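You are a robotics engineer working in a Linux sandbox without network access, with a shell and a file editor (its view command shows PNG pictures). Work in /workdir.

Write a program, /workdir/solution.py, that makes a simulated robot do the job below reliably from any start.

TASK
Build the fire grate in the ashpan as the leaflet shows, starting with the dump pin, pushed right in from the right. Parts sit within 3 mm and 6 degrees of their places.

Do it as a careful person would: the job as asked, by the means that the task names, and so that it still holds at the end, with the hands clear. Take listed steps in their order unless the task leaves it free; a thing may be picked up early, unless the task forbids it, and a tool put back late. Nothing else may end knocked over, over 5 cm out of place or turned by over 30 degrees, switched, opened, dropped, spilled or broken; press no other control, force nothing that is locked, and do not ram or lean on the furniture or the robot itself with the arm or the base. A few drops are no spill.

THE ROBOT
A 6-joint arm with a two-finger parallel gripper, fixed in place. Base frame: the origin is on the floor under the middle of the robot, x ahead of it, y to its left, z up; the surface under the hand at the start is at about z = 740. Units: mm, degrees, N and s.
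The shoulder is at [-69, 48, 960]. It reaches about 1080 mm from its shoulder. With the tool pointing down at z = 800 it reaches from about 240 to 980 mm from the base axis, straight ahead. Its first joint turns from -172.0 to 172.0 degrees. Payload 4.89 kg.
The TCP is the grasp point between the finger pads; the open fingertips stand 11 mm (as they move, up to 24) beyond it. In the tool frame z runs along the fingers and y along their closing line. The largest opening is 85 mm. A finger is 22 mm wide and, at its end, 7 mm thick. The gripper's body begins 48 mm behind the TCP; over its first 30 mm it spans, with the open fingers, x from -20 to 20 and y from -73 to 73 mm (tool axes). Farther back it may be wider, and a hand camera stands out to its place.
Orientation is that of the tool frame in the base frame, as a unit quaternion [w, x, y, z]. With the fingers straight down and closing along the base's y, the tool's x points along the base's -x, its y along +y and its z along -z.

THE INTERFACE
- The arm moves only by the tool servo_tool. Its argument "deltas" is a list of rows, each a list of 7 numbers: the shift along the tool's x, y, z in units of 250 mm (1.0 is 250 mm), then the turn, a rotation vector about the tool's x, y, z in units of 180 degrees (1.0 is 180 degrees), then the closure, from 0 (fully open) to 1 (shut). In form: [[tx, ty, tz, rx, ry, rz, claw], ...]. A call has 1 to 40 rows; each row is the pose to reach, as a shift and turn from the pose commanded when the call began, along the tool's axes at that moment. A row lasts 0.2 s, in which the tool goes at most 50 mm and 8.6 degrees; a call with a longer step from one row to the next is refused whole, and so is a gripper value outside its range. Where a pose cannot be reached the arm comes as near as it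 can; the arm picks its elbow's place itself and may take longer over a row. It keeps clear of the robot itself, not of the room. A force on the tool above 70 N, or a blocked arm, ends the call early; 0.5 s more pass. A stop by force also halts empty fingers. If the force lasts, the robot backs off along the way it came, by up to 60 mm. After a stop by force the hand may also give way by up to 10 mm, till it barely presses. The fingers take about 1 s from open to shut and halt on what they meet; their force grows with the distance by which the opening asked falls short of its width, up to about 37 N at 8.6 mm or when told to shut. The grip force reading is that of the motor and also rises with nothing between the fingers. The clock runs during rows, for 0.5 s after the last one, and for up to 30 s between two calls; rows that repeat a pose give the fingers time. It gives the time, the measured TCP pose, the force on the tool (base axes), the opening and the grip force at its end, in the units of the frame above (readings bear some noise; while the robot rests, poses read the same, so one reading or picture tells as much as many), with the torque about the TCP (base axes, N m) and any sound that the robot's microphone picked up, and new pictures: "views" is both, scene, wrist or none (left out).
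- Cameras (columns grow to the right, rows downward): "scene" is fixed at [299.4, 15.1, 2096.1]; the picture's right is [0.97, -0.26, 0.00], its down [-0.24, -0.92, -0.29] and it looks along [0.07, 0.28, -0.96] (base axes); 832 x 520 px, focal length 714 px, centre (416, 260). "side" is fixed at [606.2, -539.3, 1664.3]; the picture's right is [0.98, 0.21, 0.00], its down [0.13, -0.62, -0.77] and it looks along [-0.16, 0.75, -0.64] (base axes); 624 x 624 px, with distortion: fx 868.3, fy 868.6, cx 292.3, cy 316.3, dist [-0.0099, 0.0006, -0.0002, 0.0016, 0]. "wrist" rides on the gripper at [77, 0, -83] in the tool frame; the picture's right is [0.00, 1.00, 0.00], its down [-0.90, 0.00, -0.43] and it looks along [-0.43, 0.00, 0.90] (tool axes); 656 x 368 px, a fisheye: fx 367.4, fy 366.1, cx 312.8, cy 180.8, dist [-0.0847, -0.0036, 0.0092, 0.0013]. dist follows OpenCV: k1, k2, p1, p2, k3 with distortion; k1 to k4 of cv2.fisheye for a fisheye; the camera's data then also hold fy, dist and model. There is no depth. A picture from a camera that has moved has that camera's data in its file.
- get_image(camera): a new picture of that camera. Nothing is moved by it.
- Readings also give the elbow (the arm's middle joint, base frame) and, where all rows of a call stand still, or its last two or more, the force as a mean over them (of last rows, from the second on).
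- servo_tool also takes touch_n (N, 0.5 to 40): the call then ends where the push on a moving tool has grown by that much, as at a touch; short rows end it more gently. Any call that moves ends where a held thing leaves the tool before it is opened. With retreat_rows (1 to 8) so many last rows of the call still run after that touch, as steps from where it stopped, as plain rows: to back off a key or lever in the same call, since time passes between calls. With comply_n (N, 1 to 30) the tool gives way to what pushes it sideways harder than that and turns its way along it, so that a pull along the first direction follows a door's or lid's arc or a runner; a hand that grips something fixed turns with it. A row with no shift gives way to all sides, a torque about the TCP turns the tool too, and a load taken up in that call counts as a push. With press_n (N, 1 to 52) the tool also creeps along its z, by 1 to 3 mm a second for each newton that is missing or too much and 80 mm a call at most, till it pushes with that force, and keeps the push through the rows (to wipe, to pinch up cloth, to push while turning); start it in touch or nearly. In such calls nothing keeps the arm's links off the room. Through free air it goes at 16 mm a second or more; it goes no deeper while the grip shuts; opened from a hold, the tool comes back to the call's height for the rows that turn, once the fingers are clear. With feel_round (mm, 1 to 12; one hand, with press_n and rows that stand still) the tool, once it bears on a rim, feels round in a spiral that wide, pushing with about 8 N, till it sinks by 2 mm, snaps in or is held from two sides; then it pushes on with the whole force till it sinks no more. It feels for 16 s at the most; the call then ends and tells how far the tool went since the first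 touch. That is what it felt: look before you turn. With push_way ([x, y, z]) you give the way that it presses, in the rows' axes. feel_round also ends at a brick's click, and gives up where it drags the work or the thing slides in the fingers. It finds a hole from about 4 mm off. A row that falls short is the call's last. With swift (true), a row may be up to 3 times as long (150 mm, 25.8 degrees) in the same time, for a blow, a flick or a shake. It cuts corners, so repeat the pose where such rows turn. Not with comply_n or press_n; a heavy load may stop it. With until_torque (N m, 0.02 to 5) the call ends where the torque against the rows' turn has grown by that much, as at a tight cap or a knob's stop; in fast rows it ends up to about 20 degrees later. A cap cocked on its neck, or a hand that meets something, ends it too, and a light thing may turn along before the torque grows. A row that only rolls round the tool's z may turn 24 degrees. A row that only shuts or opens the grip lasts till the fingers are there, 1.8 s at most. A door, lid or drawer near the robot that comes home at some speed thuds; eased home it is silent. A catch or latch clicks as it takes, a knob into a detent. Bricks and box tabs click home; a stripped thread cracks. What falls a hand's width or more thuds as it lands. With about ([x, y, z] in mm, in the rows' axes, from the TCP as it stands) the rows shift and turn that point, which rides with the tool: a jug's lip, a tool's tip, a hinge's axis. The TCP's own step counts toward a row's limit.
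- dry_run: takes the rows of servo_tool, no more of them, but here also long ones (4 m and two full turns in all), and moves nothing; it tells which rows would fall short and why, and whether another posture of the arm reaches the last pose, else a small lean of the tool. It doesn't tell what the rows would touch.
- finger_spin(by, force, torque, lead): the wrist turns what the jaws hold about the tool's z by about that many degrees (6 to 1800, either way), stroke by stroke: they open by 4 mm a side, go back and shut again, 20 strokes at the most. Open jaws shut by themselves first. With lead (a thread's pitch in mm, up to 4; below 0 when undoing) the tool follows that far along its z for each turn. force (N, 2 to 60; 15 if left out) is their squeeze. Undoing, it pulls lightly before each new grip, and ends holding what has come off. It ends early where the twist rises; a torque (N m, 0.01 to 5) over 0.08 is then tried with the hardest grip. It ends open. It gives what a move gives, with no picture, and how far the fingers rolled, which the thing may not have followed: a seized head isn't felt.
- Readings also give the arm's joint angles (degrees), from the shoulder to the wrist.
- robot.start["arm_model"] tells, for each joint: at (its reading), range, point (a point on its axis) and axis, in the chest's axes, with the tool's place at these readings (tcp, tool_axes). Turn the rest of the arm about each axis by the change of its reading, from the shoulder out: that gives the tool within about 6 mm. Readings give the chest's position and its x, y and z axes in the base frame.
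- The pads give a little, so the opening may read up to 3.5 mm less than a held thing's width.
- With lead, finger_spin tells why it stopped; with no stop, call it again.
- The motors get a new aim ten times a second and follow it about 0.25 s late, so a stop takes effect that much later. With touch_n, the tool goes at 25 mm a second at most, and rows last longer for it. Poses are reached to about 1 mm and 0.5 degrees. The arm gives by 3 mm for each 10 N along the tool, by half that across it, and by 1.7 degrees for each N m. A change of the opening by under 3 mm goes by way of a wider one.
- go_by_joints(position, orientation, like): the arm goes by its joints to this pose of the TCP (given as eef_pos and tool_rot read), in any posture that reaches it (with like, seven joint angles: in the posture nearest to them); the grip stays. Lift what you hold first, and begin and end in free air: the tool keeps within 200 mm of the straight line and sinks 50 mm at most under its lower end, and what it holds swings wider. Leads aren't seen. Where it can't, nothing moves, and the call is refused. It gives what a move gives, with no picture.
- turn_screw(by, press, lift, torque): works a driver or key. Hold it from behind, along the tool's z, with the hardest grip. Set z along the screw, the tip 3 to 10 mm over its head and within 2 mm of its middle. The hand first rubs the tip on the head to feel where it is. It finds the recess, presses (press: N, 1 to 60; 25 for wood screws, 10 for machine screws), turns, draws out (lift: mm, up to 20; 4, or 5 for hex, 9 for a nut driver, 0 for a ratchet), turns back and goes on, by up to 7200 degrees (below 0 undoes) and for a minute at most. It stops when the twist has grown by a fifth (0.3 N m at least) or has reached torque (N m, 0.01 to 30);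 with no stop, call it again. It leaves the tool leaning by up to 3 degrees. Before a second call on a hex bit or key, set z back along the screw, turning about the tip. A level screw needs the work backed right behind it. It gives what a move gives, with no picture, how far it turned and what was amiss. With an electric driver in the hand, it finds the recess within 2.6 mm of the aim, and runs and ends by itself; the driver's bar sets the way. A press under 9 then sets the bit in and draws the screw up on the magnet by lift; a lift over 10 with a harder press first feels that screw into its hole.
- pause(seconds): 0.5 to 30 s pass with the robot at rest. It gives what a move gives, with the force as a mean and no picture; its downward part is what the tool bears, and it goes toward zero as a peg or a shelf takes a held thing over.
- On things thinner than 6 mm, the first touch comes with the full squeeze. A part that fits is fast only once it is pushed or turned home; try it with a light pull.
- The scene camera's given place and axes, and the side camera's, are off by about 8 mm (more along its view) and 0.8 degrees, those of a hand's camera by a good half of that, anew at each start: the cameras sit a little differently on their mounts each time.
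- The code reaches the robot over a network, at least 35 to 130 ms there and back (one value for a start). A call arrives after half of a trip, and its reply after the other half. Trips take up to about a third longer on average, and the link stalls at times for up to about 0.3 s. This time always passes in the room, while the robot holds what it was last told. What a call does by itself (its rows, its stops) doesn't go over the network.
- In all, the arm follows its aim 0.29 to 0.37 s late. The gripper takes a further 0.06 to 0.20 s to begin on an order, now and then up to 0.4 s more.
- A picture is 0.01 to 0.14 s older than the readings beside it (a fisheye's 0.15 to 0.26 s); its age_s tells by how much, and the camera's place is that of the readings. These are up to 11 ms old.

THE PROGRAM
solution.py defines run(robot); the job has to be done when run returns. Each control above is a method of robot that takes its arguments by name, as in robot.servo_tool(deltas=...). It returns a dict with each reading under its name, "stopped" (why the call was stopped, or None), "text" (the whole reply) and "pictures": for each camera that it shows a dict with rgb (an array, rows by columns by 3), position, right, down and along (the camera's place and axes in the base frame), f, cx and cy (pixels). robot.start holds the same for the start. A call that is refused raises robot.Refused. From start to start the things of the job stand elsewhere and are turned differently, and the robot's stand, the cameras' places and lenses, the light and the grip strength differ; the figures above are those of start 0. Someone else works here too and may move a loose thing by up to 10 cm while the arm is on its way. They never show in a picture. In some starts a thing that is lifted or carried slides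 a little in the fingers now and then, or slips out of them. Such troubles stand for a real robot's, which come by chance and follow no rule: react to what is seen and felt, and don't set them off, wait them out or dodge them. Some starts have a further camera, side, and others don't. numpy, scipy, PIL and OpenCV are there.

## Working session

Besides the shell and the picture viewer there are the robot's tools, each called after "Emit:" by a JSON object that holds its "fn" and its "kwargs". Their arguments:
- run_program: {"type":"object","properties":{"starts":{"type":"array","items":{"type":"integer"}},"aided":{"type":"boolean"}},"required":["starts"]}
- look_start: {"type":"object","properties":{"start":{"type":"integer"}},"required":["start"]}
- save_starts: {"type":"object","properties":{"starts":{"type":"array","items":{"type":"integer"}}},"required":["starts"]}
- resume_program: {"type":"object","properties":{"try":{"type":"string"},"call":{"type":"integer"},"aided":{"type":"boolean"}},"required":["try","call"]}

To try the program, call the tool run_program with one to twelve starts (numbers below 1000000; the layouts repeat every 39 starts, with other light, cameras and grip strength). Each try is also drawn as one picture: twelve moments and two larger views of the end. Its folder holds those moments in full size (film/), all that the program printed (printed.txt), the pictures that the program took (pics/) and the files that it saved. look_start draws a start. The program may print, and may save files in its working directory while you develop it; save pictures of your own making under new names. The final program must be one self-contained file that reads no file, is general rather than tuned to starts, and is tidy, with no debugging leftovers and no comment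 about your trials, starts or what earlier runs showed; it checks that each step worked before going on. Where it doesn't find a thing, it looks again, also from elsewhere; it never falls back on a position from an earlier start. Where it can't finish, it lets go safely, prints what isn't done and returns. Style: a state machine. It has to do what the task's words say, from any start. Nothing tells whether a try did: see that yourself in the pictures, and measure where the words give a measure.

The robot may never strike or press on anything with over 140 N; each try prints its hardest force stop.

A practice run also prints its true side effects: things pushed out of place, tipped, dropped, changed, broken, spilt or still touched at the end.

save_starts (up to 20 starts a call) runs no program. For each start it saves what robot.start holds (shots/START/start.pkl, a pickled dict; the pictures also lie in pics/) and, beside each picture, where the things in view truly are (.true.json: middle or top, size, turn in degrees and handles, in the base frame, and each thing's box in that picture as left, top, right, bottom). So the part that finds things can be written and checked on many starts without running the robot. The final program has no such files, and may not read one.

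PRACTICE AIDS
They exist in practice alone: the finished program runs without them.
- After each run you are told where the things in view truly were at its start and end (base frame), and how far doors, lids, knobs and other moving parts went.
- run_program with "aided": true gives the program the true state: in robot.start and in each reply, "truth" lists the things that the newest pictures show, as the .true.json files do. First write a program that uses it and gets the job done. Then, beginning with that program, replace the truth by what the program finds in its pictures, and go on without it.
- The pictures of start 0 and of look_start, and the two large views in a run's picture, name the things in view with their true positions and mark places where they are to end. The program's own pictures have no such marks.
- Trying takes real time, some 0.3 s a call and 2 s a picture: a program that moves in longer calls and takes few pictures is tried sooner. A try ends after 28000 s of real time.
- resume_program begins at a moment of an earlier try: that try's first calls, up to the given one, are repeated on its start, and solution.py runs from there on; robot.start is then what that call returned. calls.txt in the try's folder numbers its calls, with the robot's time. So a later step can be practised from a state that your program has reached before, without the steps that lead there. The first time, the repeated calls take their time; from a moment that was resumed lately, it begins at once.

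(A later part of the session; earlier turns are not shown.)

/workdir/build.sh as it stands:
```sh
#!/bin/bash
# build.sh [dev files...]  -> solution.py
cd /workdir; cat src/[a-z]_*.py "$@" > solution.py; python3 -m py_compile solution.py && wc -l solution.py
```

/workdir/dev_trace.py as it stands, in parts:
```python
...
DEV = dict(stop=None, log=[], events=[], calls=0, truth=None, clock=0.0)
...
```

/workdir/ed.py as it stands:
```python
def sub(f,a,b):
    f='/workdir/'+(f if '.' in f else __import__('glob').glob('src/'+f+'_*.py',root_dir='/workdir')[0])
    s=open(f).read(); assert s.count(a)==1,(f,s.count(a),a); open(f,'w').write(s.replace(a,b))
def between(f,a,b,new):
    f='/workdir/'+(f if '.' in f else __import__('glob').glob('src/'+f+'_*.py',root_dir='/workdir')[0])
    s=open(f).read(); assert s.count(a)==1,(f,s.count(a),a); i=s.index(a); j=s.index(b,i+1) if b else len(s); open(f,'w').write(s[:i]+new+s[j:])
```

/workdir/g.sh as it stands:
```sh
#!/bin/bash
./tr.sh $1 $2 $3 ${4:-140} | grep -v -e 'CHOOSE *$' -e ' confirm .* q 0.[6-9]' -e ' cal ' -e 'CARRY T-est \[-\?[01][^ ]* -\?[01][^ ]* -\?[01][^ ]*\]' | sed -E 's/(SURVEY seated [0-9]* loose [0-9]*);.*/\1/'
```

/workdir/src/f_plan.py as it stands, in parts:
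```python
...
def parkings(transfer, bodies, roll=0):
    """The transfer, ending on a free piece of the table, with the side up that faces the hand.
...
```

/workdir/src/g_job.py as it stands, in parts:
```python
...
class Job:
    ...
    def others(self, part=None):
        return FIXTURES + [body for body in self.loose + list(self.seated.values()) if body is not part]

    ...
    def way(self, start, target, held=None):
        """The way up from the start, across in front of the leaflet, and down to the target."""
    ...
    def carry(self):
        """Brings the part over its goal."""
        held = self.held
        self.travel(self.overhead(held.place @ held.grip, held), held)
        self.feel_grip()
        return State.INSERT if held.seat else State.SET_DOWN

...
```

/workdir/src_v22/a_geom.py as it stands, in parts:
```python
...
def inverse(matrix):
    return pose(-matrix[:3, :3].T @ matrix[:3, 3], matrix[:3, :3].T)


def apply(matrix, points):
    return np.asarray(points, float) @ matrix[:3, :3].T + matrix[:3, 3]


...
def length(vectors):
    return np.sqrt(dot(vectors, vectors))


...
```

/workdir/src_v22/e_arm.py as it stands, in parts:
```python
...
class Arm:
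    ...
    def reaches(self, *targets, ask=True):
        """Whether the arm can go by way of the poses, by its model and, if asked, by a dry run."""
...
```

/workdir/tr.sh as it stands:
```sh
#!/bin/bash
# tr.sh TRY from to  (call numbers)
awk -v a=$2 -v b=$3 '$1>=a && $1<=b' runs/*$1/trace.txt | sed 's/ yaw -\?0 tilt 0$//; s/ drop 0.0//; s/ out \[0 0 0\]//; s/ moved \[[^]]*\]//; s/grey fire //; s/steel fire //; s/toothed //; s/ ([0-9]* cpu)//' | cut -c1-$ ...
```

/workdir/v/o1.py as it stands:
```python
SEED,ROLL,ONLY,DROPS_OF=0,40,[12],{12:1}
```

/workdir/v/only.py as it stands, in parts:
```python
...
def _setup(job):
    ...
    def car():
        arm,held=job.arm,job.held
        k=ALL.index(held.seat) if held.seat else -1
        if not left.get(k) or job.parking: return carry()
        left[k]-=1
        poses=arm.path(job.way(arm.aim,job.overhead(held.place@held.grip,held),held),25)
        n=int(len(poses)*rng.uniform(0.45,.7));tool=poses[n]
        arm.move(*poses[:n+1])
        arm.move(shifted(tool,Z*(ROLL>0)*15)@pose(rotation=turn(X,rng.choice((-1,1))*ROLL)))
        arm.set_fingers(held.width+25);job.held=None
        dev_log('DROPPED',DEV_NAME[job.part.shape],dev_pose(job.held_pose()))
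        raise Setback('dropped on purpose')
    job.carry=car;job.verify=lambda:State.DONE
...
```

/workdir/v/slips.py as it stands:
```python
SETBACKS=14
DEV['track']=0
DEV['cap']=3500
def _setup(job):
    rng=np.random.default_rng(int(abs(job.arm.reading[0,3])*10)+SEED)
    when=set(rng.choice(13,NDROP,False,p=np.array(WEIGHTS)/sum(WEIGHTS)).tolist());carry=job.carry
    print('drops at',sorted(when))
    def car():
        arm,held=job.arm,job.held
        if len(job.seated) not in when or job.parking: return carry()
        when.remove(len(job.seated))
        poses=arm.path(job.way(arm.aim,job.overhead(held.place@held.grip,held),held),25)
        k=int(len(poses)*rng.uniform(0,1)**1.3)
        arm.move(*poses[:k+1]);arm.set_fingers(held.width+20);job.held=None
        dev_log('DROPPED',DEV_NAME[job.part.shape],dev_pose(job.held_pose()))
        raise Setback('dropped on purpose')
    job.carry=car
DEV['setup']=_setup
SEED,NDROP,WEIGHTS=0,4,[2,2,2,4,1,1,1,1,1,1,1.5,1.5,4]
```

```bash
cd /workdir && ./g.sh 026_start127 41 400; ./g.sh 026_start119 41 400
```

```text
46 78s inspect arch q 0.91 [-269 214.3 0.8][0 0 69] T-est [-0.4 -0.1 -0.4]
47 78s LOCATE grip [0 0 48.3][180 0 180] w 34.0 op 48.0 cost 4 goal [0 50.1 57.6][0 0 0]
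55 101s SETBACK carry Traceback (most recent call last):
97 151s SURVEY seated 1 loose 13
103 159s inspect arch q 0.81 [-207.8 49.8 4.7][0 3 79] T-est [0.4 0.7 -1.3] yaw -0 tilt 3
104 159s LOCATE grip [-2.7 0 50.3][180 -14 0] w 34.0 op 48.0 cost 27 goal [0 50.1 57.6][0 0 0]
119 186s feel 12 [-2.8 50 109.4][-180 -14 0] F [-3.3 -0.6 6.1] op 33.9 
47 73s inspect arch q 0.88 [-386.2 123.4 0.8][0 0 139] T-est [-0.4 -0.8 -0.4]
49 73s LOCATE grip [0 0 48.3][180 0 0] w 34.0 op 48.0 cost 4 goal [0 50.1 57.6][0 0 180]
57 93s SETBACK carry Traceback (most recent call last):
99 145s SURVEY seated 1 loose 13
105 155s inspect arch q 1.01 [-174.8 75.2 0][0 0 17] T-est [-0.1 0.2 0.4]
106 155s LOCATE grip [2.7 0 50.3][180 14 0] w 34.0 op 48.0 cost 20 goal [0 50.1 57.6][0 0 0]
112 170s move [-23.5 52.5 142.4][-180 14 2] F [-1.9 0.1 0.5] op 0.0 STOP stopped in row 8: the held thing left the tool; the commanded pose 
112 170s SETBACK carry the part has slipped out
154 221s SURVEY seated 1 loose 13
160 228s inspect arch q 0.91 [-182.5 76.8 0.8][0 0 26] T-est [-0.3 0.8 -0.4]
161 228s LOCATE grip [2.7 0 50.3][180 14 0] w 34.0 op 48.0 cost 31 goal [0 50.1 57.6][0 0 0]
167 244s CARRY T-est [-1.7 0.1 -4.9] yaw 0 tilt 2
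171 250s feel 12 [3.1 49.9 113][-180 14 0] F [0.3 0.3 0.8] op 34.0 STOP 
```

```bash
cd /workdir && cat > v/side.py <<'EOF'
_s0=DEV['setup']
def _s1(job):
    _s0(job);carry=job.carry;done=[]
    def car():
        held=job.held
        if not done and held.seat:
            done.append(1)
            for job.held in parkings(replace(held,seat=None),job.others(job.part),60):
                if job.arm.reaches(*job.way(job.arm.aim,job.held.goal@held.grip,held)): break
        return carry()
    job.carry=car
DEV['setup']=_s1
EOF
echo "SEED,ROLL,ONLY,DROPS_OF=0,40,[12],{}" > v/o1.py; sed -i "s/        raise Setback('dropped on purpose')/        raise Setback('dropped on purpose')/; s/;job.held=None$//" v/only.py v/slips.py; sed -i "s/^        raise Setback('dropped on purpose')/        job.held=None;raise Setback('dropped on purpose')/" v/only.py v/slips.py; ./build.sh dev_trace.py v/only.py v/o1.py v/side.py
```

```text
1990 solution.py
```

Emit:
{"fn": "run_program", "kwargs": {"starts": [128,133], "aided": true}}

```text
start 128: the program ran to its end; ended at 285 s after 190 calls; force stops 0; side effects: none; picture: runs/027_start128/film.png
truly, at the start (base frame, mm): tall side bar middle [378.0, 491.0, 768.0], turned -45.0 degrees; grey fire bar middle [242.0, 491.0, 743.0], turned 113.0 degrees; grey fire bar middle [286.0, 571.0, 754.0], turned 102.0 degrees; grey fire bar middle [400.0, 470.0, 764.0], turned -45.0 degrees; grey fire bar middle [421.0, 449.0, 764.0], turned -45.0 degrees; grey fire bar middle [532.0, 119.0, 754.0], turned -122.0 degrees; grey fire bar middle [397.0, 278.0, 754.0], turned -137.0 degrees; tall side bar middle [442.0, 428.0, 768.0], turned -45.0 degrees; toothed bearer middle [753.0, 209.0, 759.0], turned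 -45.0 degrees; toothed bearer middle [785.0, 240.0, 759.0], turned -45.0 degrees; red damper middle [813.0, 268.0, 779.0], turned -45.0 degrees; dump pin middle [707.0, 102.0, 746.0], turned -74.0 degrees; steel fire arch middle [527.0, 500.0, 760.0], turned -47.0 degrees; brass hanger nut middle [788.0, 11.0, 745.0], turned -45.0 degrees; brass hanger nut middle [824.0, -25.0, 745.0], turned -45.0 degrees; brass axlebox cover middle [864.0, -62.0, 756.0], turned -45.0 degrees
truly, at the end (base frame, mm): tall side bar middle [378.0, 491.0, 768.0], turned -45.0 degrees; grey fire bar middle [242.0, 491.0, 743.0], turned 113.0 degrees; grey fire bar middle [286.0, 571.0, 754.0], turned 102.0 degrees; grey fire bar middle [400.0, 470.0, 764.0], turned -45.0 degrees; grey fire bar middle [421.0, 449.0, 764.0], turned -45.0 degrees; grey fire bar middle [532.0, 119.0, 754.0], turned -122.0 degrees; grey fire bar middle [397.0, 278.0, 754.0], turned -138.0 degrees; tall side bar middle [442.0, 428.0, 768.0], turned -45.0 degrees; toothed bearer middle [753.0, 209.0, 759.0], turned -45.0 degrees; toothed bearer middle [785.0, 240.0, 759.0], turned -45.0 degrees; red damper middle [813.0, 268.0, 779.0], turned -45.0 degrees; dump pin middle [707.0, 102.0, 746.0], turned -74.0 degrees; steel fire arch middle [636.0, 353.0, 818.0], turned -45.0 degrees; fire grate leaflet middle [783.0, 536.0, 873.0], turned -45.0 degrees; red spring buckle middle [930.0, 117.0, 765.0], turned -39.0 degrees; brass hanger nut middle [788.0, 11.0, 745.0], turned -45.0 degrees
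seated 2 setbacks 0 clock 285.2

start 133: the program ran to its end; ended at 307 s after 192 calls; force stops 0; side effects: none; picture: runs/027_start133/film.png
truly, at the start (base frame, mm): tall side bar middle [449.0, 562.0, 768.0], turned -45.0 degrees; grey fire bar middle [409.0, 677.0, 754.0], turned 86.0 degrees; grey fire bar middle [351.0, 515.0, 754.0], turned -140.0 degrees; grey fire bar middle [564.0, 665.0, 754.0], turned 104.0 degrees; grey fire bar middle [491.0, 520.0, 764.0], turned -45.0 degrees; grey fire bar middle [450.0, 365.0, 754.0], turned -46.0 degrees; grey fire bar middle [663.0, 576.0, 754.0], turned -168.0 degrees; tall side bar middle [513.0, 499.0, 768.0], turned -45.0 degrees; toothed bearer middle [824.0, 279.0, 759.0], turned -45.0 degrees; toothed bearer middle [856.0, 311.0, 759.0], turned -45.0 degrees; red damper middle [884.0, 339.0, 779.0], turned -45.0 degrees; dump pin middle [715.0, 261.0, 746.0], turned 20.0 degrees; steel fire arch middle [478.0, 274.0, 760.0], turned 62.0 degrees
truly, at the end (base frame, mm): tall side bar middle [449.0, 562.0, 768.0], turned -45.0 degrees; grey fire bar middle [409.0, 677.0, 754.0], turned 86.0 degrees; grey fire bar middle [351.0, 515.0, 754.0], turned -140.0 degrees; grey fire bar middle [564.0, 665.0, 754.0], turned 104.0 degrees; grey fire bar middle [491.0, 520.0, 764.0], turned -45.0 degrees; grey fire bar middle [450.0, 365.0, 754.0], turned -46.0 degrees; grey fire bar middle [663.0, 576.0, 754.0], turned -168.0 degrees; tall side bar middle [513.0, 499.0, 768.0], turned -45.0 degrees; toothed bearer middle [824.0, 279.0, 759.0], turned -45.0 degrees; toothed bearer middle [856.0, 311.0, 759.0], turned -45.0 degrees; red damper middle [884.0, 339.0, 779.0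], turned -45.0 degrees; dump pin middle [715.0, 261.0, 746.0], turned 20.0 degrees; steel fire arch middle [707.0, 424.0, 818.0], turned -45.0 degrees; fire grate leaflet middle [869.0, 586.0, 873.0], turned -45.0 degrees; red spring buckle middle [1001.0, 187.0, 765.0], turned -39.0 degrees; red clamp block middle [955.0, 141.0, 744.0], turned -52.0 degrees
seated 2 setbacks 0 clock 306.6
```

```bash
cd /workdir; ./g.sh start128 41 400; ./g.sh start133 41 400
```

```text
46 67s inspect arch q 0.98 [-181.1 76.1 0][0 0 178] T-est [0 0.1 0.4]
49 67s LOCATE grip [0 0 48.3][180 0 180] w 34.0 op 48.0 cost 4 goal [0 50.1 57.6][0 0 180]
61 93s feel 6 [-180.9 -285.1 38.8][-120 0 180] F [1.3 0.6 -0.3] op 33.6 STOP 
102 143s SURVEY seated 1 loose 13
109 157s inspect arch q 0.48 [-180.6 -316.3 17][-90 0 0] T-est [-0.3 -0.4 0] yaw -0 tilt 90
113 157s LOCATE grip [0 -25 38.2][90 0 180] w 2.1 op 16.1 cost 60 goal [-220 -301.7 7.2][-25 0 180]
122 180s feel 6 [-219.8 -294.2 52][115 0 0] F [0 0.1 0] op 2.7 STOP 
163 231s SURVEY seated 1 loose 13
169 255s inspect arch q 0.81 [-219.6 -300.3 0.9][0 0 -180] T-est [0.4 0.3 -0.6]
172 255s LOCATE grip [0 0 48.3][180 0 180] w 34.0 op 48.0 cost 4 goal [0 50.1 57.6][0 0 180]
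46 72s inspect arch q 0.82 [-55.4 -218 0][0 0 107] T-est [-0.6 0 0.4]
50 72s LOCATE grip [0 0 48.3][180 0 180] w 34.0 op 48.0 cost 4 goal [0 50.1 57.6][0 0 180]
61 95s feel 6 [-44.8 -309.9 38.6][-120 0 -90] F [-0.8 0 0.2] op 33.6 STOP 
102 146s SURVEY seated 1 loose 13
108 171s inspect arch q 0.58 [-17.8 -309.8 17][-90 0 91] T-est [-0.2 0.2 0] yaw 0 tilt 90
112 171s LOCATE grip [0 -25 38.2][90 0 180] w 2.1 op 16.1 cost 60 goal [-331.7 -310 7.2][-25 0 90]
123 195s feel 6 [-324.4 -310.1 52][115 0 -90] F [0.1 0.1 0.2] op 2.4 STOP 
164 246s SURVEY seated 1 loose 13
170 269s inspect arch q 0.84 [-330 -310.9 1][0 0 90] T-est [0.3 0.4 -0.6]
171 269s LOCATE grip [0 0 48.3][180 0 180] w 34.0 op 48.0 cost 4 goal [0 50.1 57.6][0 0 0]
```

```bash
cd /workdir && python3 - <<'EOF'
from ed import *
sub('v/slips.py',"when=set(rng.choice(13,NDROP,False,p=np.array(WEIGHTS)/sum(WEIGHTS)).tolist())","when={int(rng.choice(g)) for g in ([0,1,1,2,2],[4,5,6,7],[8,9,10,11])}")
sub('v/slips.py',"if len(job.seated) not in when or job.parking:","if len(job.seated) not in when or job.parking or not held.seat:")
sub('v/slips.py',"k=int(len(poses)*rng.uniform(0,1)**1.3)","k=int(rng.choice([i for i,p in enumerate(poses) if length(apply(p@inverse(held.grip),job.part.shape.middle)[:2])<75] or [int(np.argmin([length(p[:2,3]) for p in poses]))]))")
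sub('v/slips.py',"DEV['cap']=3500","DEV['cap']=1100")
sub('v/slips.py',"SETBACKS=14","SETBACKS=10")
sub('v/slips.py',"    job.carry=car\n","    job.carry=car\n    DEV['stop']=12\n")
EOF
./build.sh dev_trace.py v/slips.py
```

```text
1969 solution.py
```

Emit:
{"fn": "run_program", "kwargs": {"starts": [90,92,93,94], "aided": true}}

```text
start 90: the program ran to its end; ended at 844 s after 533 calls; force stops 0; side effects: none; picture: runs/028_start90/film.png
truly, at the start (base frame, mm): tall side bar middle [715.0, 130.0, 768.0], turned -90.0 degrees; grey fire bar middle [698.0, 254.0, 754.0], turned -85.0 degrees; grey fire bar middle [715.0, 160.0, 764.0], turned -90.0 degrees; grey fire bar middle [715.0, 100.0, 764.0], turned -90.0 degrees; grey fire bar middle [614.0, -11.0, 754.0], turned -180.0 degrees; grey fire bar middle [839.0, -3.0, 754.0], turned -3.0 degrees; grey fire bar middle [865.0, -185.0, 754.0], turned -171.0 degrees; tall side bar middle [715.0, 40.0, 768.0], turned -90.0 degrees; toothed bearer middle [780.0, -335.0, 759.0], turned -90.0 degrees; toothed bearer middle [825.0, -335.0, 759.0], turned -90.0 degrees; red damper middle [865.0, -335.0, 779.0], turned -90.0 degrees; dump pin middle [696.0, -293.0, 748.0], turned -131.0 degrees; steel fire arch middle [866.0, 191.0, 760.0], turned -70.0 degrees
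truly, at the end (base frame, mm): tall side bar middle [749.0, -106.0, 798.0], turned -90.0 degrees; grey fire bar middle [750.0, -131.0, 794.0], turned -90.0 degrees; grey fire bar middle [750.0, -118.0, 794.0], turned -90.0 degrees; grey fire bar middle [749.0, -143.0, 794.0], turned -90.0 degrees; grey fire bar middle [750.0, -181.0, 794.0], turned 90.0 degrees; grey fire bar middle [750.0, -168.0, 794.0], turned -90.0 degrees; grey fire bar middle [749.0, -155.0, 794.0], turned 90.0 degrees; tall side bar middle [750.0, -193.0, 798.0], turned -90.0 degrees; toothed bearer middle [705.0, -149.0, 783.0], turned -90.0 degrees; toothed bearer middle [795.0, -149.0, 783.0], turned -90.0 degrees; red damper middle [665.0, -149.0, 781.0], turned -90.0 degrees; dump pin middle [705.0, -156.0, 767.0], turned -90.0 degrees; steel fire arch middle [866.0, 191.0, 760.0], turned -70.0 degrees; fire grate leaflet middle [1009.0, -196.0, 873.0], turned -90.0 degrees; brass hanger nut middle [665.0, -500.0, 745.0], turned -90.0 degrees; steel centre nut middle [720.0, -525.0, 746.0], turned -90.0 degrees
drops at [0, 4, 10]
CARRY: dropped on purpose
CARRY: dropped on purpose
CARRY: dropped on purpose
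seated 12 setbacks 3 clock 843.6

start 92: the program ran to its end; ended at 1365 s after 855 calls; force stops 0; side effects: none; picture: runs/028_start92/film.png
truly, at the start (base frame, mm): tall side bar middle [378.0, 633.0, 768.0], turned -45.0 degrees; grey fire bar middle [310.0, 766.0, 754.0], turned -143.0 degrees; grey fire bar middle [260.0, 682.0, 754.0], turned -104.0 degrees; grey fire bar middle [400.0, 612.0, 764.0], turned -45.0 degrees; grey fire bar middle [532.0, 320.0, 754.0], turned 102.0 degrees; grey fire bar middle [580.0, 569.0, 754.0], turned -52.0 degrees; grey fire bar middle [356.0, 484.0, 754.0], turned 26.0 degrees; tall side bar middle [442.0, 569.0, 768.0], turned -45.0 degrees; toothed bearer middle [753.0, 350.0, 759.0], turned -45.0 degrees; toothed bearer middle [785.0, 382.0, 759.0], turned -45.0 degrees; red damper middle [813.0, 410.0, 779.0], turned -45.0 degrees; dump pin middle [713.0, 238.0, 746.0], turned -38.0 degrees; steel fire arch middle [486.0, 791.0, 760.0], turned -105.0 degrees
truly, at the end (base frame, mm): tall side bar middle [570.0, 491.0, 798.0], turned -45.0 degrees; grey fire bar middle [588.0, 473.0, 794.0], turned 135.0 degrees; grey fire bar middle [624.0, 438.0, 794.0], turned 134.0 degrees; grey fire bar middle [605.0, 455.0, 794.0], turned 134.0 degrees; grey fire bar middle [597.0, 464.0, 794.0], turned 135.0 degrees; grey fire bar middle [615.0, 447.0, 794.0], turned -46.0 degrees; grey fire bar middle [579.0, 482.0, 794.0], turned -45.0 degrees; tall side bar middle [632.0, 429.0, 798.0], turned -45.0 degrees; toothed bearer middle [569.0, 428.0, 783.0], turned -45.0 degrees; toothed bearer middle [633.0, 491.0, 783.0], turned -45.0 degrees; red damper middle [541.0, 400.0, 781.0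], turned -45.0 degrees; dump pin middle [574.0, 423.0, 767.0], turned -45.0 degrees; steel fire arch middle [486.0, 791.0, 760.0], turned -105.0 degrees; brass hanger nut middle [788.0, 152.0, 745.0], turned -45.0 degrees; fire grate leaflet middle [804.0, 652.0, 873.0], turned -47.0 degrees; steel centre nut middle [845.0, 173.0, 746.0], turned -45.0 degrees
drops at [2, 4, 8]
CARRY: dropped on purpose
LOCATE: the part cannot be gripped
CHOOSE: no part can be gripped for the back bearer
CARRY: dropped on purpose
CARRY: dropped on purpose
CHOOSE: no part can be gripped for the fire bar in notch 6
CHOOSE: no part can be gripped for the fire bar in notch 6
seated 12 setbacks 7 clock 1364.9

start 93: the program ran to its end; ended at 1427 s after 877 calls; force stops 1, the hardest at 74 N; side effects: none; picture: runs/028_start93/film.png
truly, at the start (base frame, mm): tall side bar middle [272.0, 598.0, 768.0], turned -45.0 degrees; grey fire bar middle [230.0, 640.0, 764.0], turned -45.0 degrees; grey fire bar middle [251.0, 619.0, 764.0], turned -45.0 degrees; grey fire bar middle [330.0, 326.0, 754.0], turned -41.0 degrees; grey fire bar middle [221.0, 693.0, 754.0], turned -38.0 degrees; grey fire bar middle [437.0, 515.0, 755.0], turned -20.0 degrees; grey fire bar middle [339.0, 393.0, 754.0], turned -51.0 degrees; tall side bar middle [336.0, 534.0, 768.0], turned -45.0 degrees; toothed bearer middle [647.0, 315.0, 759.0], turned -45.0 degrees; toothed bearer middle [679.0, 346.0, 759.0], turned -45.0 degrees; red damper middle [707.0, 374.0, 779.0], turned -45.0 degrees; dump pin middle [546.0, 128.0, 746.0], turned -172.0 degrees; steel fire arch middle [413.0, 670.0, 760.0], turned -77.0 degrees; brass hanger nut middle [682.0, 117.0, 745.0],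 turned -45.0 degrees; steel centre nut middle [739.0, 138.0, 746.0], turned -45.0 degrees; brass hanger nut middle [718.0, 81.0, 745.0], turned -45.0 degrees
truly, at the end (base frame, mm): tall side bar middle [464.0, 455.0, 798.0], turned -45.0 degrees; grey fire bar middle [473.0, 446.0, 794.0], turned -45.0 degrees; grey fire bar middle [491.0, 430.0, 794.0], turned -45.0 degrees; grey fire bar middle [517.0, 402.0, 794.0], turned -44.0 degrees; grey fire bar middle [500.0, 420.0, 794.0], turned 135.0 degrees; grey fire bar middle [507.0, 410.0, 794.0], turned -45.0 degrees; grey fire bar middle [482.0, 438.0, 794.0], turned -45.0 degrees; tall side bar middle [526.0, 394.0, 798.0], turned -45.0 degrees; toothed bearer middle [463.0, 392.0, 783.0], turned -45.0 degrees; toothed bearer middle [527.0, 456.0, 783.0], turned -45.0 degrees; red damper middle [435.0, 364.0, 781.0], turned -45.0 degrees; dump pin middle [468.0, 388.0, 767.0], turned -45.0 degrees; steel fire arch middle [413.0, 670.0, 760.0], turned -77.0 degrees; fire grate leaflet middle [692.0, 621.0, 873.0], turned -45.0 degrees; brass hanger nut middle [682.0, 117.0, 745.0], turned -45.0 degrees; steel centre nut middle [739.0, 138.0, 746.0], turned -45.0 degrees
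drops at [1, 6, 8]
CARRY: dropped on purpose
CARRY: dropped on purpose
CHECK: the fire bar in notch 3 is not in its place
CHECK: the fire bar in notch 3 is not in its place
CARRY: the hand met something
CARRY: the part has slipped out
CARRY: dropped on purpose
seated 12 setbacks 7 clock 1427.1

start 94: the program ran to its end; ended at 1290 s after 845 calls; force stops 0; side effects: none; picture: runs/028_start94/film.png
truly, at the start (base frame, mm): tall side bar middle [449.0, 562.0, 768.0], turned -45.0 degrees; grey fire bar middle [409.0, 677.0, 754.0], turned 86.0 degrees; grey fire bar middle [351.0, 515.0, 754.0], turned -140.0 degrees; grey fire bar middle [564.0, 665.0, 754.0], turned 104.0 degrees; grey fire bar middle [491.0, 520.0, 764.0], turned -45.0 degrees; grey fire bar middle [450.0, 365.0, 754.0], turned -46.0 degrees; grey fire bar middle [663.0, 576.0, 754.0], turned -168.0 degrees; tall side bar middle [513.0, 499.0, 768.0], turned -45.0 degrees; toothed bearer middle [824.0, 279.0, 759.0], turned -45.0 degrees; toothed bearer middle [856.0, 311.0, 759.0], turned -45.0 degrees; red damper middle [884.0, 339.0, 779.0], turned -45.0 degrees; dump pin middle [715.0, 261.0, 746.0], turned 20.0 degrees; steel fire arch middle [478.0, 274.0, 760.0], turned 62.0 degrees
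truly, at the end (base frame, mm): tall side bar middle [449.0, 562.0, 768.0], turned -45.0 degrees; grey fire bar middle [686.0, 377.0, 794.0], turned 135.0 degrees; grey fire bar middle [668.0, 394.0, 794.0], turned 135.0 degrees; grey fire bar middle [644.0, 430.0, 802.0], turned -48.0 degrees; grey fire bar middle [658.0, 402.0, 794.0], turned -45.0 degrees; grey fire bar middle [649.0, 411.0, 794.0], turned -45.0 degrees; grey fire bar middle [694.0, 368.0, 794.0], turned 135.0 degrees; tall side bar middle [513.0, 499.0, 768.0], turned -45.0 degrees; toothed bearer middle [640.0, 357.0, 783.0], turned -45.0 degrees; toothed bearer middle [703.0, 421.0, 783.0], turned -45.0 degrees; red damper middle [611.0, 329.0, 781.0], turned -45.0 degrees; dump pin middle [645.0, 352.0, 767.0], turned -45.0 degrees; steel fire arch middle [478.0, 274.0, 760.0], turned 62.0 degrees; fire grate leaflet middle [869.0, 586.0, 873.0], turned -45.0 degrees; red clamp block middle [955.0, 141.0, 744.0], turned -52.0 degrees; red spring buckle middle [1001.0, 187.0, 765.0], turned -39.0 degrees
drops at [0, 4, 9]
CARRY: dropped on purpose
CARRY: dropped on purpose
CHECK: the fire bar in notch 3 is not in its place
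CARRY: dropped on purpose
CHOOSE: no part can be gripped for the fire bar in notch 5
CHOOSE: no part can be gripped for the fire bar in notch 5
CHOOSE: no part can be gripped for the fire bar in notch 5
CHOOSE: no part can be gripped for the fire bar in notch 5
CHOOSE: no part can be gripped for the fire bar in notch 5
CHOOSE: no part can be gripped for the fire bar in notch 5
Not done: the fire bar in notch 5 is not in its place.
Not done: the left side bar is not in its place.
Not done: the right side bar is not in its place.
Not done: the fire arch is not in its place.
seated 9 setbacks 10 clock 1289.7
```

```bash
cd /workdir && wc -l src/* && cat build.sh && ls runs | tail -8 && cat g.sh
```

```text
  276 src/a_geom.py
   96 src/b_kit.py
  245 src/c_vision.py
  317 src/d_find.py
  176 src/e_arm.py
  276 src/f_plan.py
  415 src/g_job.py
 1801 total
#!/bin/bash
# build.sh [dev files...]  -> solution.py
cd /workdir; cat src/[a-z]_*.py "$@" > solution.py; python3 -m py_compile solution.py && wc -l solution.py
026_start119
026_start127
027_start128
027_start133
028_start90
028_start92
028_start93
028_start94
#!/bin/bash
./tr.sh $1 $2 $3 ${4:-140} | grep -v -e 'CHOOSE *$' -e ' confirm .* q 0.[6-9]' -e ' cal ' -e 'CARRY T-est \[-\?[01][^ ]* -\?[01][^ ]* -\?[01][^ ]*\]' | sed -E 's/(SURVEY seated [0-9]* loose [0-9]*);.*/\1/'
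```

```bash
cd /workdir && cat src/g_job.py
```

```text
# ----------------------------------------------------------------------------------- the job

TABLE_HEIGHT = 740.0
# Views of the whole work: where the camera is, what it looks at, and its side of the hand.
SURVEY = [((-50, -200, 430), (-50, -40, 0), 270),
          ((-130, 110, 230), (0, 10, 30), 140), ((-260, 110, 320), (-210, 60, 0), 180),
          ((-450, 90, 320), (-420, 40, 0), 180), ((-470, -150, 320), (-440, -110, 0), 180),
          ((-310, -160, 320), (-250, -120, 0), 180), ((-150, -100, 200), (0, -20, 30), 250),
          ((-130, -260, 320), (-130, -190, 0), 270), ((0, -60, 230), (0, 0, 30), 270),
          ((130, -260, 320), (130, -190, 0), 270), ((330, -130, 320), (270, -100, 0), 0),
          ((290, 90, 320), (240, 50, 0), 0), ((130, 110, 230), (0, 10, 30), 40)]
# How high above its seat each part is still clear of it, has just entered it, and can be let go.
ENTRIES = {BEARER: (32, 21, 14), DAMPER: (53, 37, 20), FIRE_BAR: (18, 5, 7), SIDE_BAR: (18, 5, 7), ARCH: (17, 8, 7)}
# The room that is left for a part that has slid down in the fingers.
SLIDE = 8.0
SETBACKS, TRANSFERS = 16, 45


class State(Enum):
    FIND_KIT = auto()
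    SURVEY = auto()
    CHOOSE = auto()
    LOCATE = auto()
    GRASP = auto()
    CARRY = auto()
    INSERT = auto()
    SET_DOWN = auto()
    CHECK = auto()
    VERIFY = auto()
    RECOVER = auto()
    FINISH = auto()
    DONE = auto()


class Job:
    """The state machine; each state is a method of the same name that gives the next state."""

    def __init__(self, robot):
        self.robot, self.arm = robot, Arm(robot)
        self.calibrated, self.setbacks, self.surveys, self.transfers = False, 0, 0, 0
        self.loose, self.seated, self.missed = [], {}, []
        self.part = self.seat = self.transfer = self.held = None
        self.parking = False

    def run(self):
        state = State.FIND_KIT
        while state is not State.DONE:
            try:
                state = getattr(self, state.name.lower())()
            except Exception as trouble:
                self.setbacks += 1
                print(f"{state.name}: {trouble}")
                state = State.RECOVER if self.setbacks < SETBACKS else State.FINISH

    # What is known of the table.

    def others(self, part=None):
        return FIXTURES + [body for body in self.loose + list(self.seated.values()) if body is not part]

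    def overhead(self, tool, held=None):
        """The tool, raised or lowered to where the hand and a part that it holds pass over everything."""
        top = max([70] + [body.skin[:, 2].max() for body in self.others(self.part) if body.shape.colour])
        lowest = Body(hand_shape(40), tool).skin[:, 2].min()
        if held:
            lowest = min(lowest, apply(tool @ inverse(held.grip), held.part.shape.skin)[:, 2].min() - SLIDE)
        return shifted(tool, Z * (top + 12 - lowest))

    def way(self, start, target, held=None):
        """The way up from the start, across in front of the leaflet, and down to the target."""
        height, limit = max(self.overhead(end, held)[2, 3] for end in (start, target)), 70 if held else 150
        high = [shifted(end, Z * (height - end[2, 3])) for end in (start, target)]
        front = [shifted(end, Y * min(limit - end[1, 3], 0)) for end in high]
        poses = [start, high[0], *front, high[1], target]
        return [end for last, end in zip(poses, poses[1:-1])
                if min(length(twist_between(end, other)) for other in (last, target)) > 1] + [target]

    def travel(self, target, held=None):
        self.arm.move(*self.way(self.arm.aim, target, held))

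    def observe(self, eye, target, azimuths):
        """A view from the eye, or from as near to it as the arm can go."""
        base = apply(inverse(self.arm.kit), self.arm.chest[:3, 3])
        for pull, swing in itertools.product(range(0, 200, 30), (0, 20, -20)):
            place = eye + pull * unit((base - eye) * (1, 1, 0))
            goals = [self.arm.viewpoint(place, target, azimuth + swing) for azimuth in azimuths]
            for goal in sorted(goals, key=self.arm.effort):
                if hand_gap(goal, 85, [LEAFLET, ROOM]) > 20 and self.arm.reaches(*self.way(self.arm.aim, goal)):
                    self.arm.aim_fingers(85)
                    self.travel(goal)
                    return [self.arm.look()]
        return []

    def views_of(self, part):
        """Views of the part from both sides."""
        azimuth = heading(part.pose[:, 0])
        sides = [part.middle + 205 * Z + k * turn(Z, azimuth) @ (0, 75, 0) for k in (-1, 1)]
        views = []
        for eye in sorted(sides, key=lambda eye: length(eye - self.arm.aim[:3, 3])):
            views += self.observe(np.minimum(eye, (900, 170, 900)), part.middle, (azimuth, azimuth + 180))
        return views

    def plan(self, part, seat, ask=True):
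        """The best transfer of the part that the arm can do, or None."""
        best = None
        for transfer in transfers(part, seat, self.others(part), self.missed):
            if best and transfer.cost > best[1].cost + 3:
                break
            place, lifted = transfer.place @ transfer.grip, shifted(transfer.pick, transfer.way_out)
            ends = [*self.way(self.arm.aim, transfer.approach), transfer.pick,
                    *([place] if transfer.dragged else self.way(lifted, place, transfer)), *transfer.sequel]
            joints = self.arm.solve(transfer.pick)
            effort = self.arm.effort(transfer.pick) + 2 * self.arm.effort(place, joints) + 10 * transfer.cost
            if effort < (best[0] if best else np.inf) and self.arm.reaches(*ends, ask=ask):
                best = effort, transfer

    # The states.

    def find_kit(self):
        """Finds the kit with the fixed cameras, then more closely with the wrist's."""
        for swing in (0, 25, -50, 75):
            if swing:
                turned = pose(rotation=turn(Z, swing)) @ self.arm.aim
                self.arm.move(shifted(turned, Z * max(1100 - turned[2, 3], 0)))
            for camera in self.robot.start["pictures"]:
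                view = View(self.robot.get_image(camera=camera)["pictures"][camera])
                kit, score = find_kit(view, TABLE_HEIGHT * Z, 1300, 7, np.arange(-180, 180, 4))
                if score > 0.5:
                    self.arm.kit = kit
                    return State.SURVEY
        print("The kit was not found.")
        return State.FINISH

    def calibrate(self, views):
        """Fits the kit and the camera's mount, beginning at several places round the first guess."""
        guesses = [self.arm.kit @ pose((x, y, 0)) for x, y in itertools.product((0, -20, 20), repeat=2)]
        fits = [calibrate(views, guess, MOUNT, (20, 12, 7, 4, 2.5, 1.5)) for guess in guesses]
        kit, mount, merit = calibrate(views, *max(fits, key=lambda entry: entry[2])[:2], (2.5, 1.5, 1.5))
        if merit < 0.5:
            raise Setback("the ashpan and the boards do not fit the pictures")
        self.arm.kit, self.arm.mount, self.calibrated = kit, mount, True

    def survey(self):
        """Looks over the whole table and finds all parts, loose or seated."""
        self.surveys += 1
        nudge = turn(Z, 137 * self.surveys) @ (25, 0, 0) * (self.surveys > 1)
        views = [view for eye, target, azimuth in SURVEY for view in self.observe(eye + nudge, target, [azimuth])]
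        if not self.calibrated:
            self.calibrate(views)
        place, score = find_leaflet(views)
        LEAFLET.pose = place if score > 0.6 else LEAFLET.pose
        empty = [seat for seat in SEATS if seat not in self.seated]
        guesses, known = self.loose + stored_parts(), FIXTURES + list(self.seated.values())
        parts = find_parts(views, [seat.shape for seat in empty], guesses, known)
        self.loose = [unrolled(part) for part in parts]
        for seat, part in itertools.product(empty, parts):
            if seat.holds(part):
                self.settle_in(seat, part)
        return State.CHOOSE

    def settle_in(self, seat, part):
        self.loose.remove(part)
        self.seated[seat] = Body(seat.shape, seat.pose)

    def choose(self):
        """Takes the next step of the leaflet, but first clears away what lies in its way."""
        seat = next((seat for seat in SEATS if seat not in self.seated), None)
        if seat is None:
            return State.VERIFY
        self.transfers += 1
        if self.transfers > TRANSFERS:
            return State.FINISH
        parts = [part for part in self.loose if part.shape is seat.shape]
        if not parts:
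            raise Setback(f"no part was found for {seat.name}")
        obstacles = seat.obstacles(self.loose)
        if len(obstacles) == 1 and obstacles[0] in parts:
            parts, obstacles = obstacles, []
        if not obstacles and seat.shape in HEELS and not any(upper_side(part)[2] > 0 for part in parts):
            parts = [min(parts, key=lambda part: length(part.middle - CRADLE))]
            obstacles = [part for part in self.loose if part not in parts and PINCH_ROOM.distance(part.skin).min() < 0]
        self.seat = None if obstacles else seat
        for self.part in sorted(obstacles or parts, key=lambda part: awkwardness(part, self.others(part), self.missed)):
            if self.plan(self.part, self.seat, ask=False):
                return State.LOCATE
        raise Setback(f"no part can be gripped for {seat.name}")

    def locate(self):
        seen, merit = refine(self.part, self.views_of(self.part), self.others(self.part))
        if merit < LIKELY:
            raise Setback("the part is no longer where it was")
        self.part.pose = unrolled(seen).pose
        self.transfer = self.plan(self.part, self.seat)
        if not self.transfer:
            raise Setback("the part cannot be gripped")
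        return State.GRASP

    def grasp(self):
        arm, transfer = self.arm, self.transfer
        self.missed.append(transfer.pick[:3, 3])
        arm.aim_fingers(transfer.opening)
        self.travel(transfer.approach)
        arm.settle(transfer.approach)
        if arm.feel(transfer.pick[:3, 3] - arm.aim[:3, 3], 6) and length(arm.tool[:3, 3] - transfer.pick[:3, 3]) > 2:
            raise Setback("the fingers met something")
        arm.settle(transfer.pick)
        error = twist_between(transfer.pick, arm.tool)
        arm.set_fingers(0)
        self.held = self.transfer = replace(transfer, grip=twisted(transfer.grip, error * (1, 0, 1, 0, 1, 0)))
        self.feel_grip()
        for shift in (transfer.way_out, 25 * Z * (not transfer.dragged)):
            if shift.any() and arm.feel(shift, 15):
                self.held = None
                raise Setback("the part is caught, or has slipped out")
        self.missed.pop()
        return State.SET_DOWN if transfer.dragged else State.CARRY

    def carry(self):
        """Brings the part over its goal."""
        held = self.held
        self.travel(self.overhead(held.place @ held.grip, held), held)
        self.feel_grip()
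        return State.INSERT if held.seat else State.SET_DOWN

    def feel_grip(self):
        if not max(self.held.width - 4, 0.6) < self.arm.opening < self.held.width + 2:
            self.held = None
            raise Setback("the fingers do not hold the part")

    def held_pose(self):
        return self.arm.tool @ inverse(self.held.grip)

    def insert(self):
        self.part.pose = self.held.goal
        if self.part.shape is PIN:
            self.thread_pin()
            self.push_pin()
        else:
            self.lower_into_seat()
        return State.CHECK

    def lower_into_seat(self):
        """Lowers the part; where it is held up, it is lifted and tried a little to one side."""
        arm, held = self.arm, self.held
        clear, entered, safe = ENTRIES[self.part.shape]
        for along, across in ((0, 0), (0, 1.2), (0, -1.2), (1.6, 0), (-1.6, 0), (0, 2.4), (0, -2.4)):
            goal = held.goal @ pose((along, across, 0))
            blocked = {BEARER: self.tilt_in, DAMPER: self.lean_in}.get(self.part.shape, self.sink_in)(goal)
            if not blocked and held.drop < entered:
                self.lower(held.drop or -1.5, 12)
            self.feel_grip()
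            height = self.held_pose()[2, 3] - held.goal[2, 3]
            if height < max(safe, held.drop + 1.5):
                return self.let_go()
            arm.move(shifted(arm.aim, Z * (clear + SLIDE - height)), step=15)
        raise Setback("the part does not go into its seat")

    def hover(self, place):
        """Brings the held part exactly to a pose in free air."""
        self.arm.move(place @ self.held.grip, step=20)
        self.arm.settle(place @ self.held.grip)

    def lower(self, height, force, step=3.0):
        """Lowers the held part to a height above its goal; tells whether it was held up."""
        now = (self.arm.aim @ inverse(self.held.grip))[2, 3] - self.held.goal[2, 3]
        return self.arm.feel(Z * (height - now), force, step)

    # The three ways to start a part into its seat; each tells whether it was held up.

    def sink_in(self, goal):
        clear, entered, _ = ENTRIES[self.part.shape]
        self.hover(shifted(goal, (clear + SLIDE) * Z))
        return self.lower(max(entered, self.held.drop), 12)

    def lean_in(self, goal):
        """Sets the damper on its guides, then lays it against the wall, where it stands over their slot."""
        clear, entered, _ = ENTRIES[DAMPER]
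        self.hover(shifted(goal, (0, -3.2, clear + SLIDE)))
        self.lower(entered + 3, 4, step=1.5)
        self.arm.move(shifted(self.arm.aim, 3 * Z))
        self.arm.feel(4.5 * Y, 3, step=0.7)
        return self.lower(entered - 2, 12)

    def tilt_in(self, goal):
        """Sets one end of a bearer into its slot, against the slot's end, and then lowers the other."""
        arm, (clear, entered, _) = self.arm, ENTRIES[BEARER]

        def tilt(end, degrees):
            corner = np.array([end * BEARER.high[0], 0, 5])
            return pose(corner, turn(Y, end * degrees)) @ pose(-corner)

        def above(end):
            return goal @ pose((-2.5 * end, 0, clear + SLIDE)) @ tilt(end, 10)

        end = min((1, -1), key=lambda end: arm.effort(above(end) @ self.held.grip))
        self.hover(above(end))
        if arm.feel(-Z * (clear + SLIDE - entered), 12):
            return True
        arm.feel(4.5 * end * goal[:3, 0], 4, step=0.7)
        slide = np.clip((inverse(goal) @ arm.aim @ inverse(self.held.grip) @ tilt(end, -10))[0, 3], -3, 3)
        level = goal @ pose((slide - 0.4 * end, 0, entered))
        arm.move(*[level @ tilt(end, degrees) @ self.held.grip for degrees in (7, 4, 2, 0)])
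        return False

    def thread_pin(self):
        """Feels for the hole in the right wall, then swings the pin's tip to feel for that in the left."""
        arm = self.arm
        for count, (side, up) in enumerate([(0, 0), (0, 0), (0, 1.5), (1.5, 0), (-1.5, 0), (0, -1.5), (0, 3), (0, 4.5)]):
            if count == 1:
                self.level_pin()
            before = shifted(self.held.place, (-3, side, up))
            self.hover(before)
            if not arm.feel(-22 * X, 6):
                break
            arm.move(shifted(arm.aim, 8 * X), step=15)
            self.feel_grip()
        else:
            raise Setback("the pin does not find the first hole")
        for pitch, yaw in ((0, 0), (0.9, 0), (-0.9, 0), (0, 0.9), (0, -0.9), (1.8, 0), (-1.8, 0)):
            if pitch or yaw:
                swing = pose(HOLE, turn(Y, pitch) @ turn(Z, yaw)) @ pose(-HOLE)
                arm.move(swing @ shifted(before, X * (22 - PIN_RUN)) @ self.held.grip, step=15)
            arm.feel(X * (HOLE[0] + 4 - self.held_pose()[0, 3]), 10)
            self.feel_grip()
            if self.held_pose()[0, 3] < HOLE[0] + 7:
                return self.let_go()
        raise Setback("the pin does not find the second hole")

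    def level_pin(self):
        """Rests the pin's tip on the wall's cap, which lifts it if it has sagged in the fingers."""
        resting = shifted(self.held.place, (-15, 0, 32))
        self.hover(shifted(resting, (22, 0, 22)))
        self.hover(shifted(resting, 22 * Z))
        self.arm.feel(-22 * Z, 6)
        self.hover(shifted(resting, (15, 0, 4)))

    def push_pin(self):
        """Pushes the pin's head home with the shut fingers."""
        arm = self.arm
        behind = pose(HOLE + (18 + 11 + 16, 0, fingertip(0) - 6), upright(180))
        arm.aim_fingers(0)
        self.travel(behind)
        arm.feel(-19 * X, 10)
        arm.move(shifted(arm.aim, 8 * X), shifted(arm.aim, 8 * X + 50 * Z), step=20)

    def set_down(self):
        held = self.held
        self.hover(shifted(held.goal, (4 + SLIDE * (not held.dragged)) * Z))
        self.arm.feel(-(10 + SLIDE) * Z, 6)
        self.feel_grip()
        self.let_go()
        return State.CHOOSE if abs(held.goal[2, 1:3]).max() > 0.99 else State.SURVEY

    def let_go(self):
        """Opens as far as is needed and draws the fingers back."""
        held = self.held
        self.arm.set_fingers(held.width + held.release)
        self.part.pose, self.held, self.parking = held.goal, None, False
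        self.arm.move(self.arm.aim @ pose(-(24 + held.release) * Z), step=15)

    def check(self):
        """Looks whether the part has stayed in its seat."""
        seat, views, others = self.transfer.seat, self.views_of(self.part), self.others(self.part)
        seen, merit = confirm(self.part, views, others)
        if merit < LIKELY or not seat.holds(unrolled(seen)):
            self.part.pose = seen.pose
            raise Setback(f"{seat.name} is not in its place")
        self.settle_in(seat, self.part)
        return State.CHOOSE

    def verify(self):
        """Looks over the finished grate once more; the bars show that the pin and the bearers bear them."""
        views = []
        for eye, target, azimuth in SURVEY:
            views += self.observe(eye, target, [azimuth]) if target[2] else []
        for seat, part in list(self.seated.items()):
            seen, merit = (part, 1) if part.shape in (PIN, BEARER) else confirm(part, views, self.others(part))
            if merit < 0.3 or not seat.holds(seen):
                del self.seated[seat]
                self.loose.append(seen)
        if len(self.seated) < len(SEATS):
            raise Setback("a part has left its place")
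        return State.FINISH

    def recover(self):
        """Backs away; a part still in the fingers is put down on the table. Then it looks anew."""
        arm, held = self.arm, self.held
        if held and arm.opening > max(held.width - 4, 0.6) and not self.parking:
            self.parking = True
            arm.feel(X * max(held.place[0, 3] - self.held_pose()[0, 3], 0) if held.seat is SEATS[0] else 30 * Z, 20)
            for self.held in parkings(replace(held, seat=None, dragged=False), self.others(self.part)):
                if arm.reaches(*self.way(arm.aim, self.held.goal @ held.grip, held)):
                    return State.CARRY
        self.withdraw()
        return State.SURVEY

    def withdraw(self):
        arm = self.arm
        arm.set_fingers(min(arm.opening + 8, 85))
        self.held, self.parking = None, False
        with suppress(Setback):
            arm.move(arm.aim @ pose(-30 * Z), step=15)
            arm.move(self.way(arm.aim, arm.aim)[0])

    def finish(self):
        with suppress(Exception):
            self.withdraw()
        for seat in SEATS:
            if seat not in self.seated:
                print(f"Not done: {seat.name} is not in its place.")
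        return State.DONE


def run(robot):
    Job(robot).run()
```

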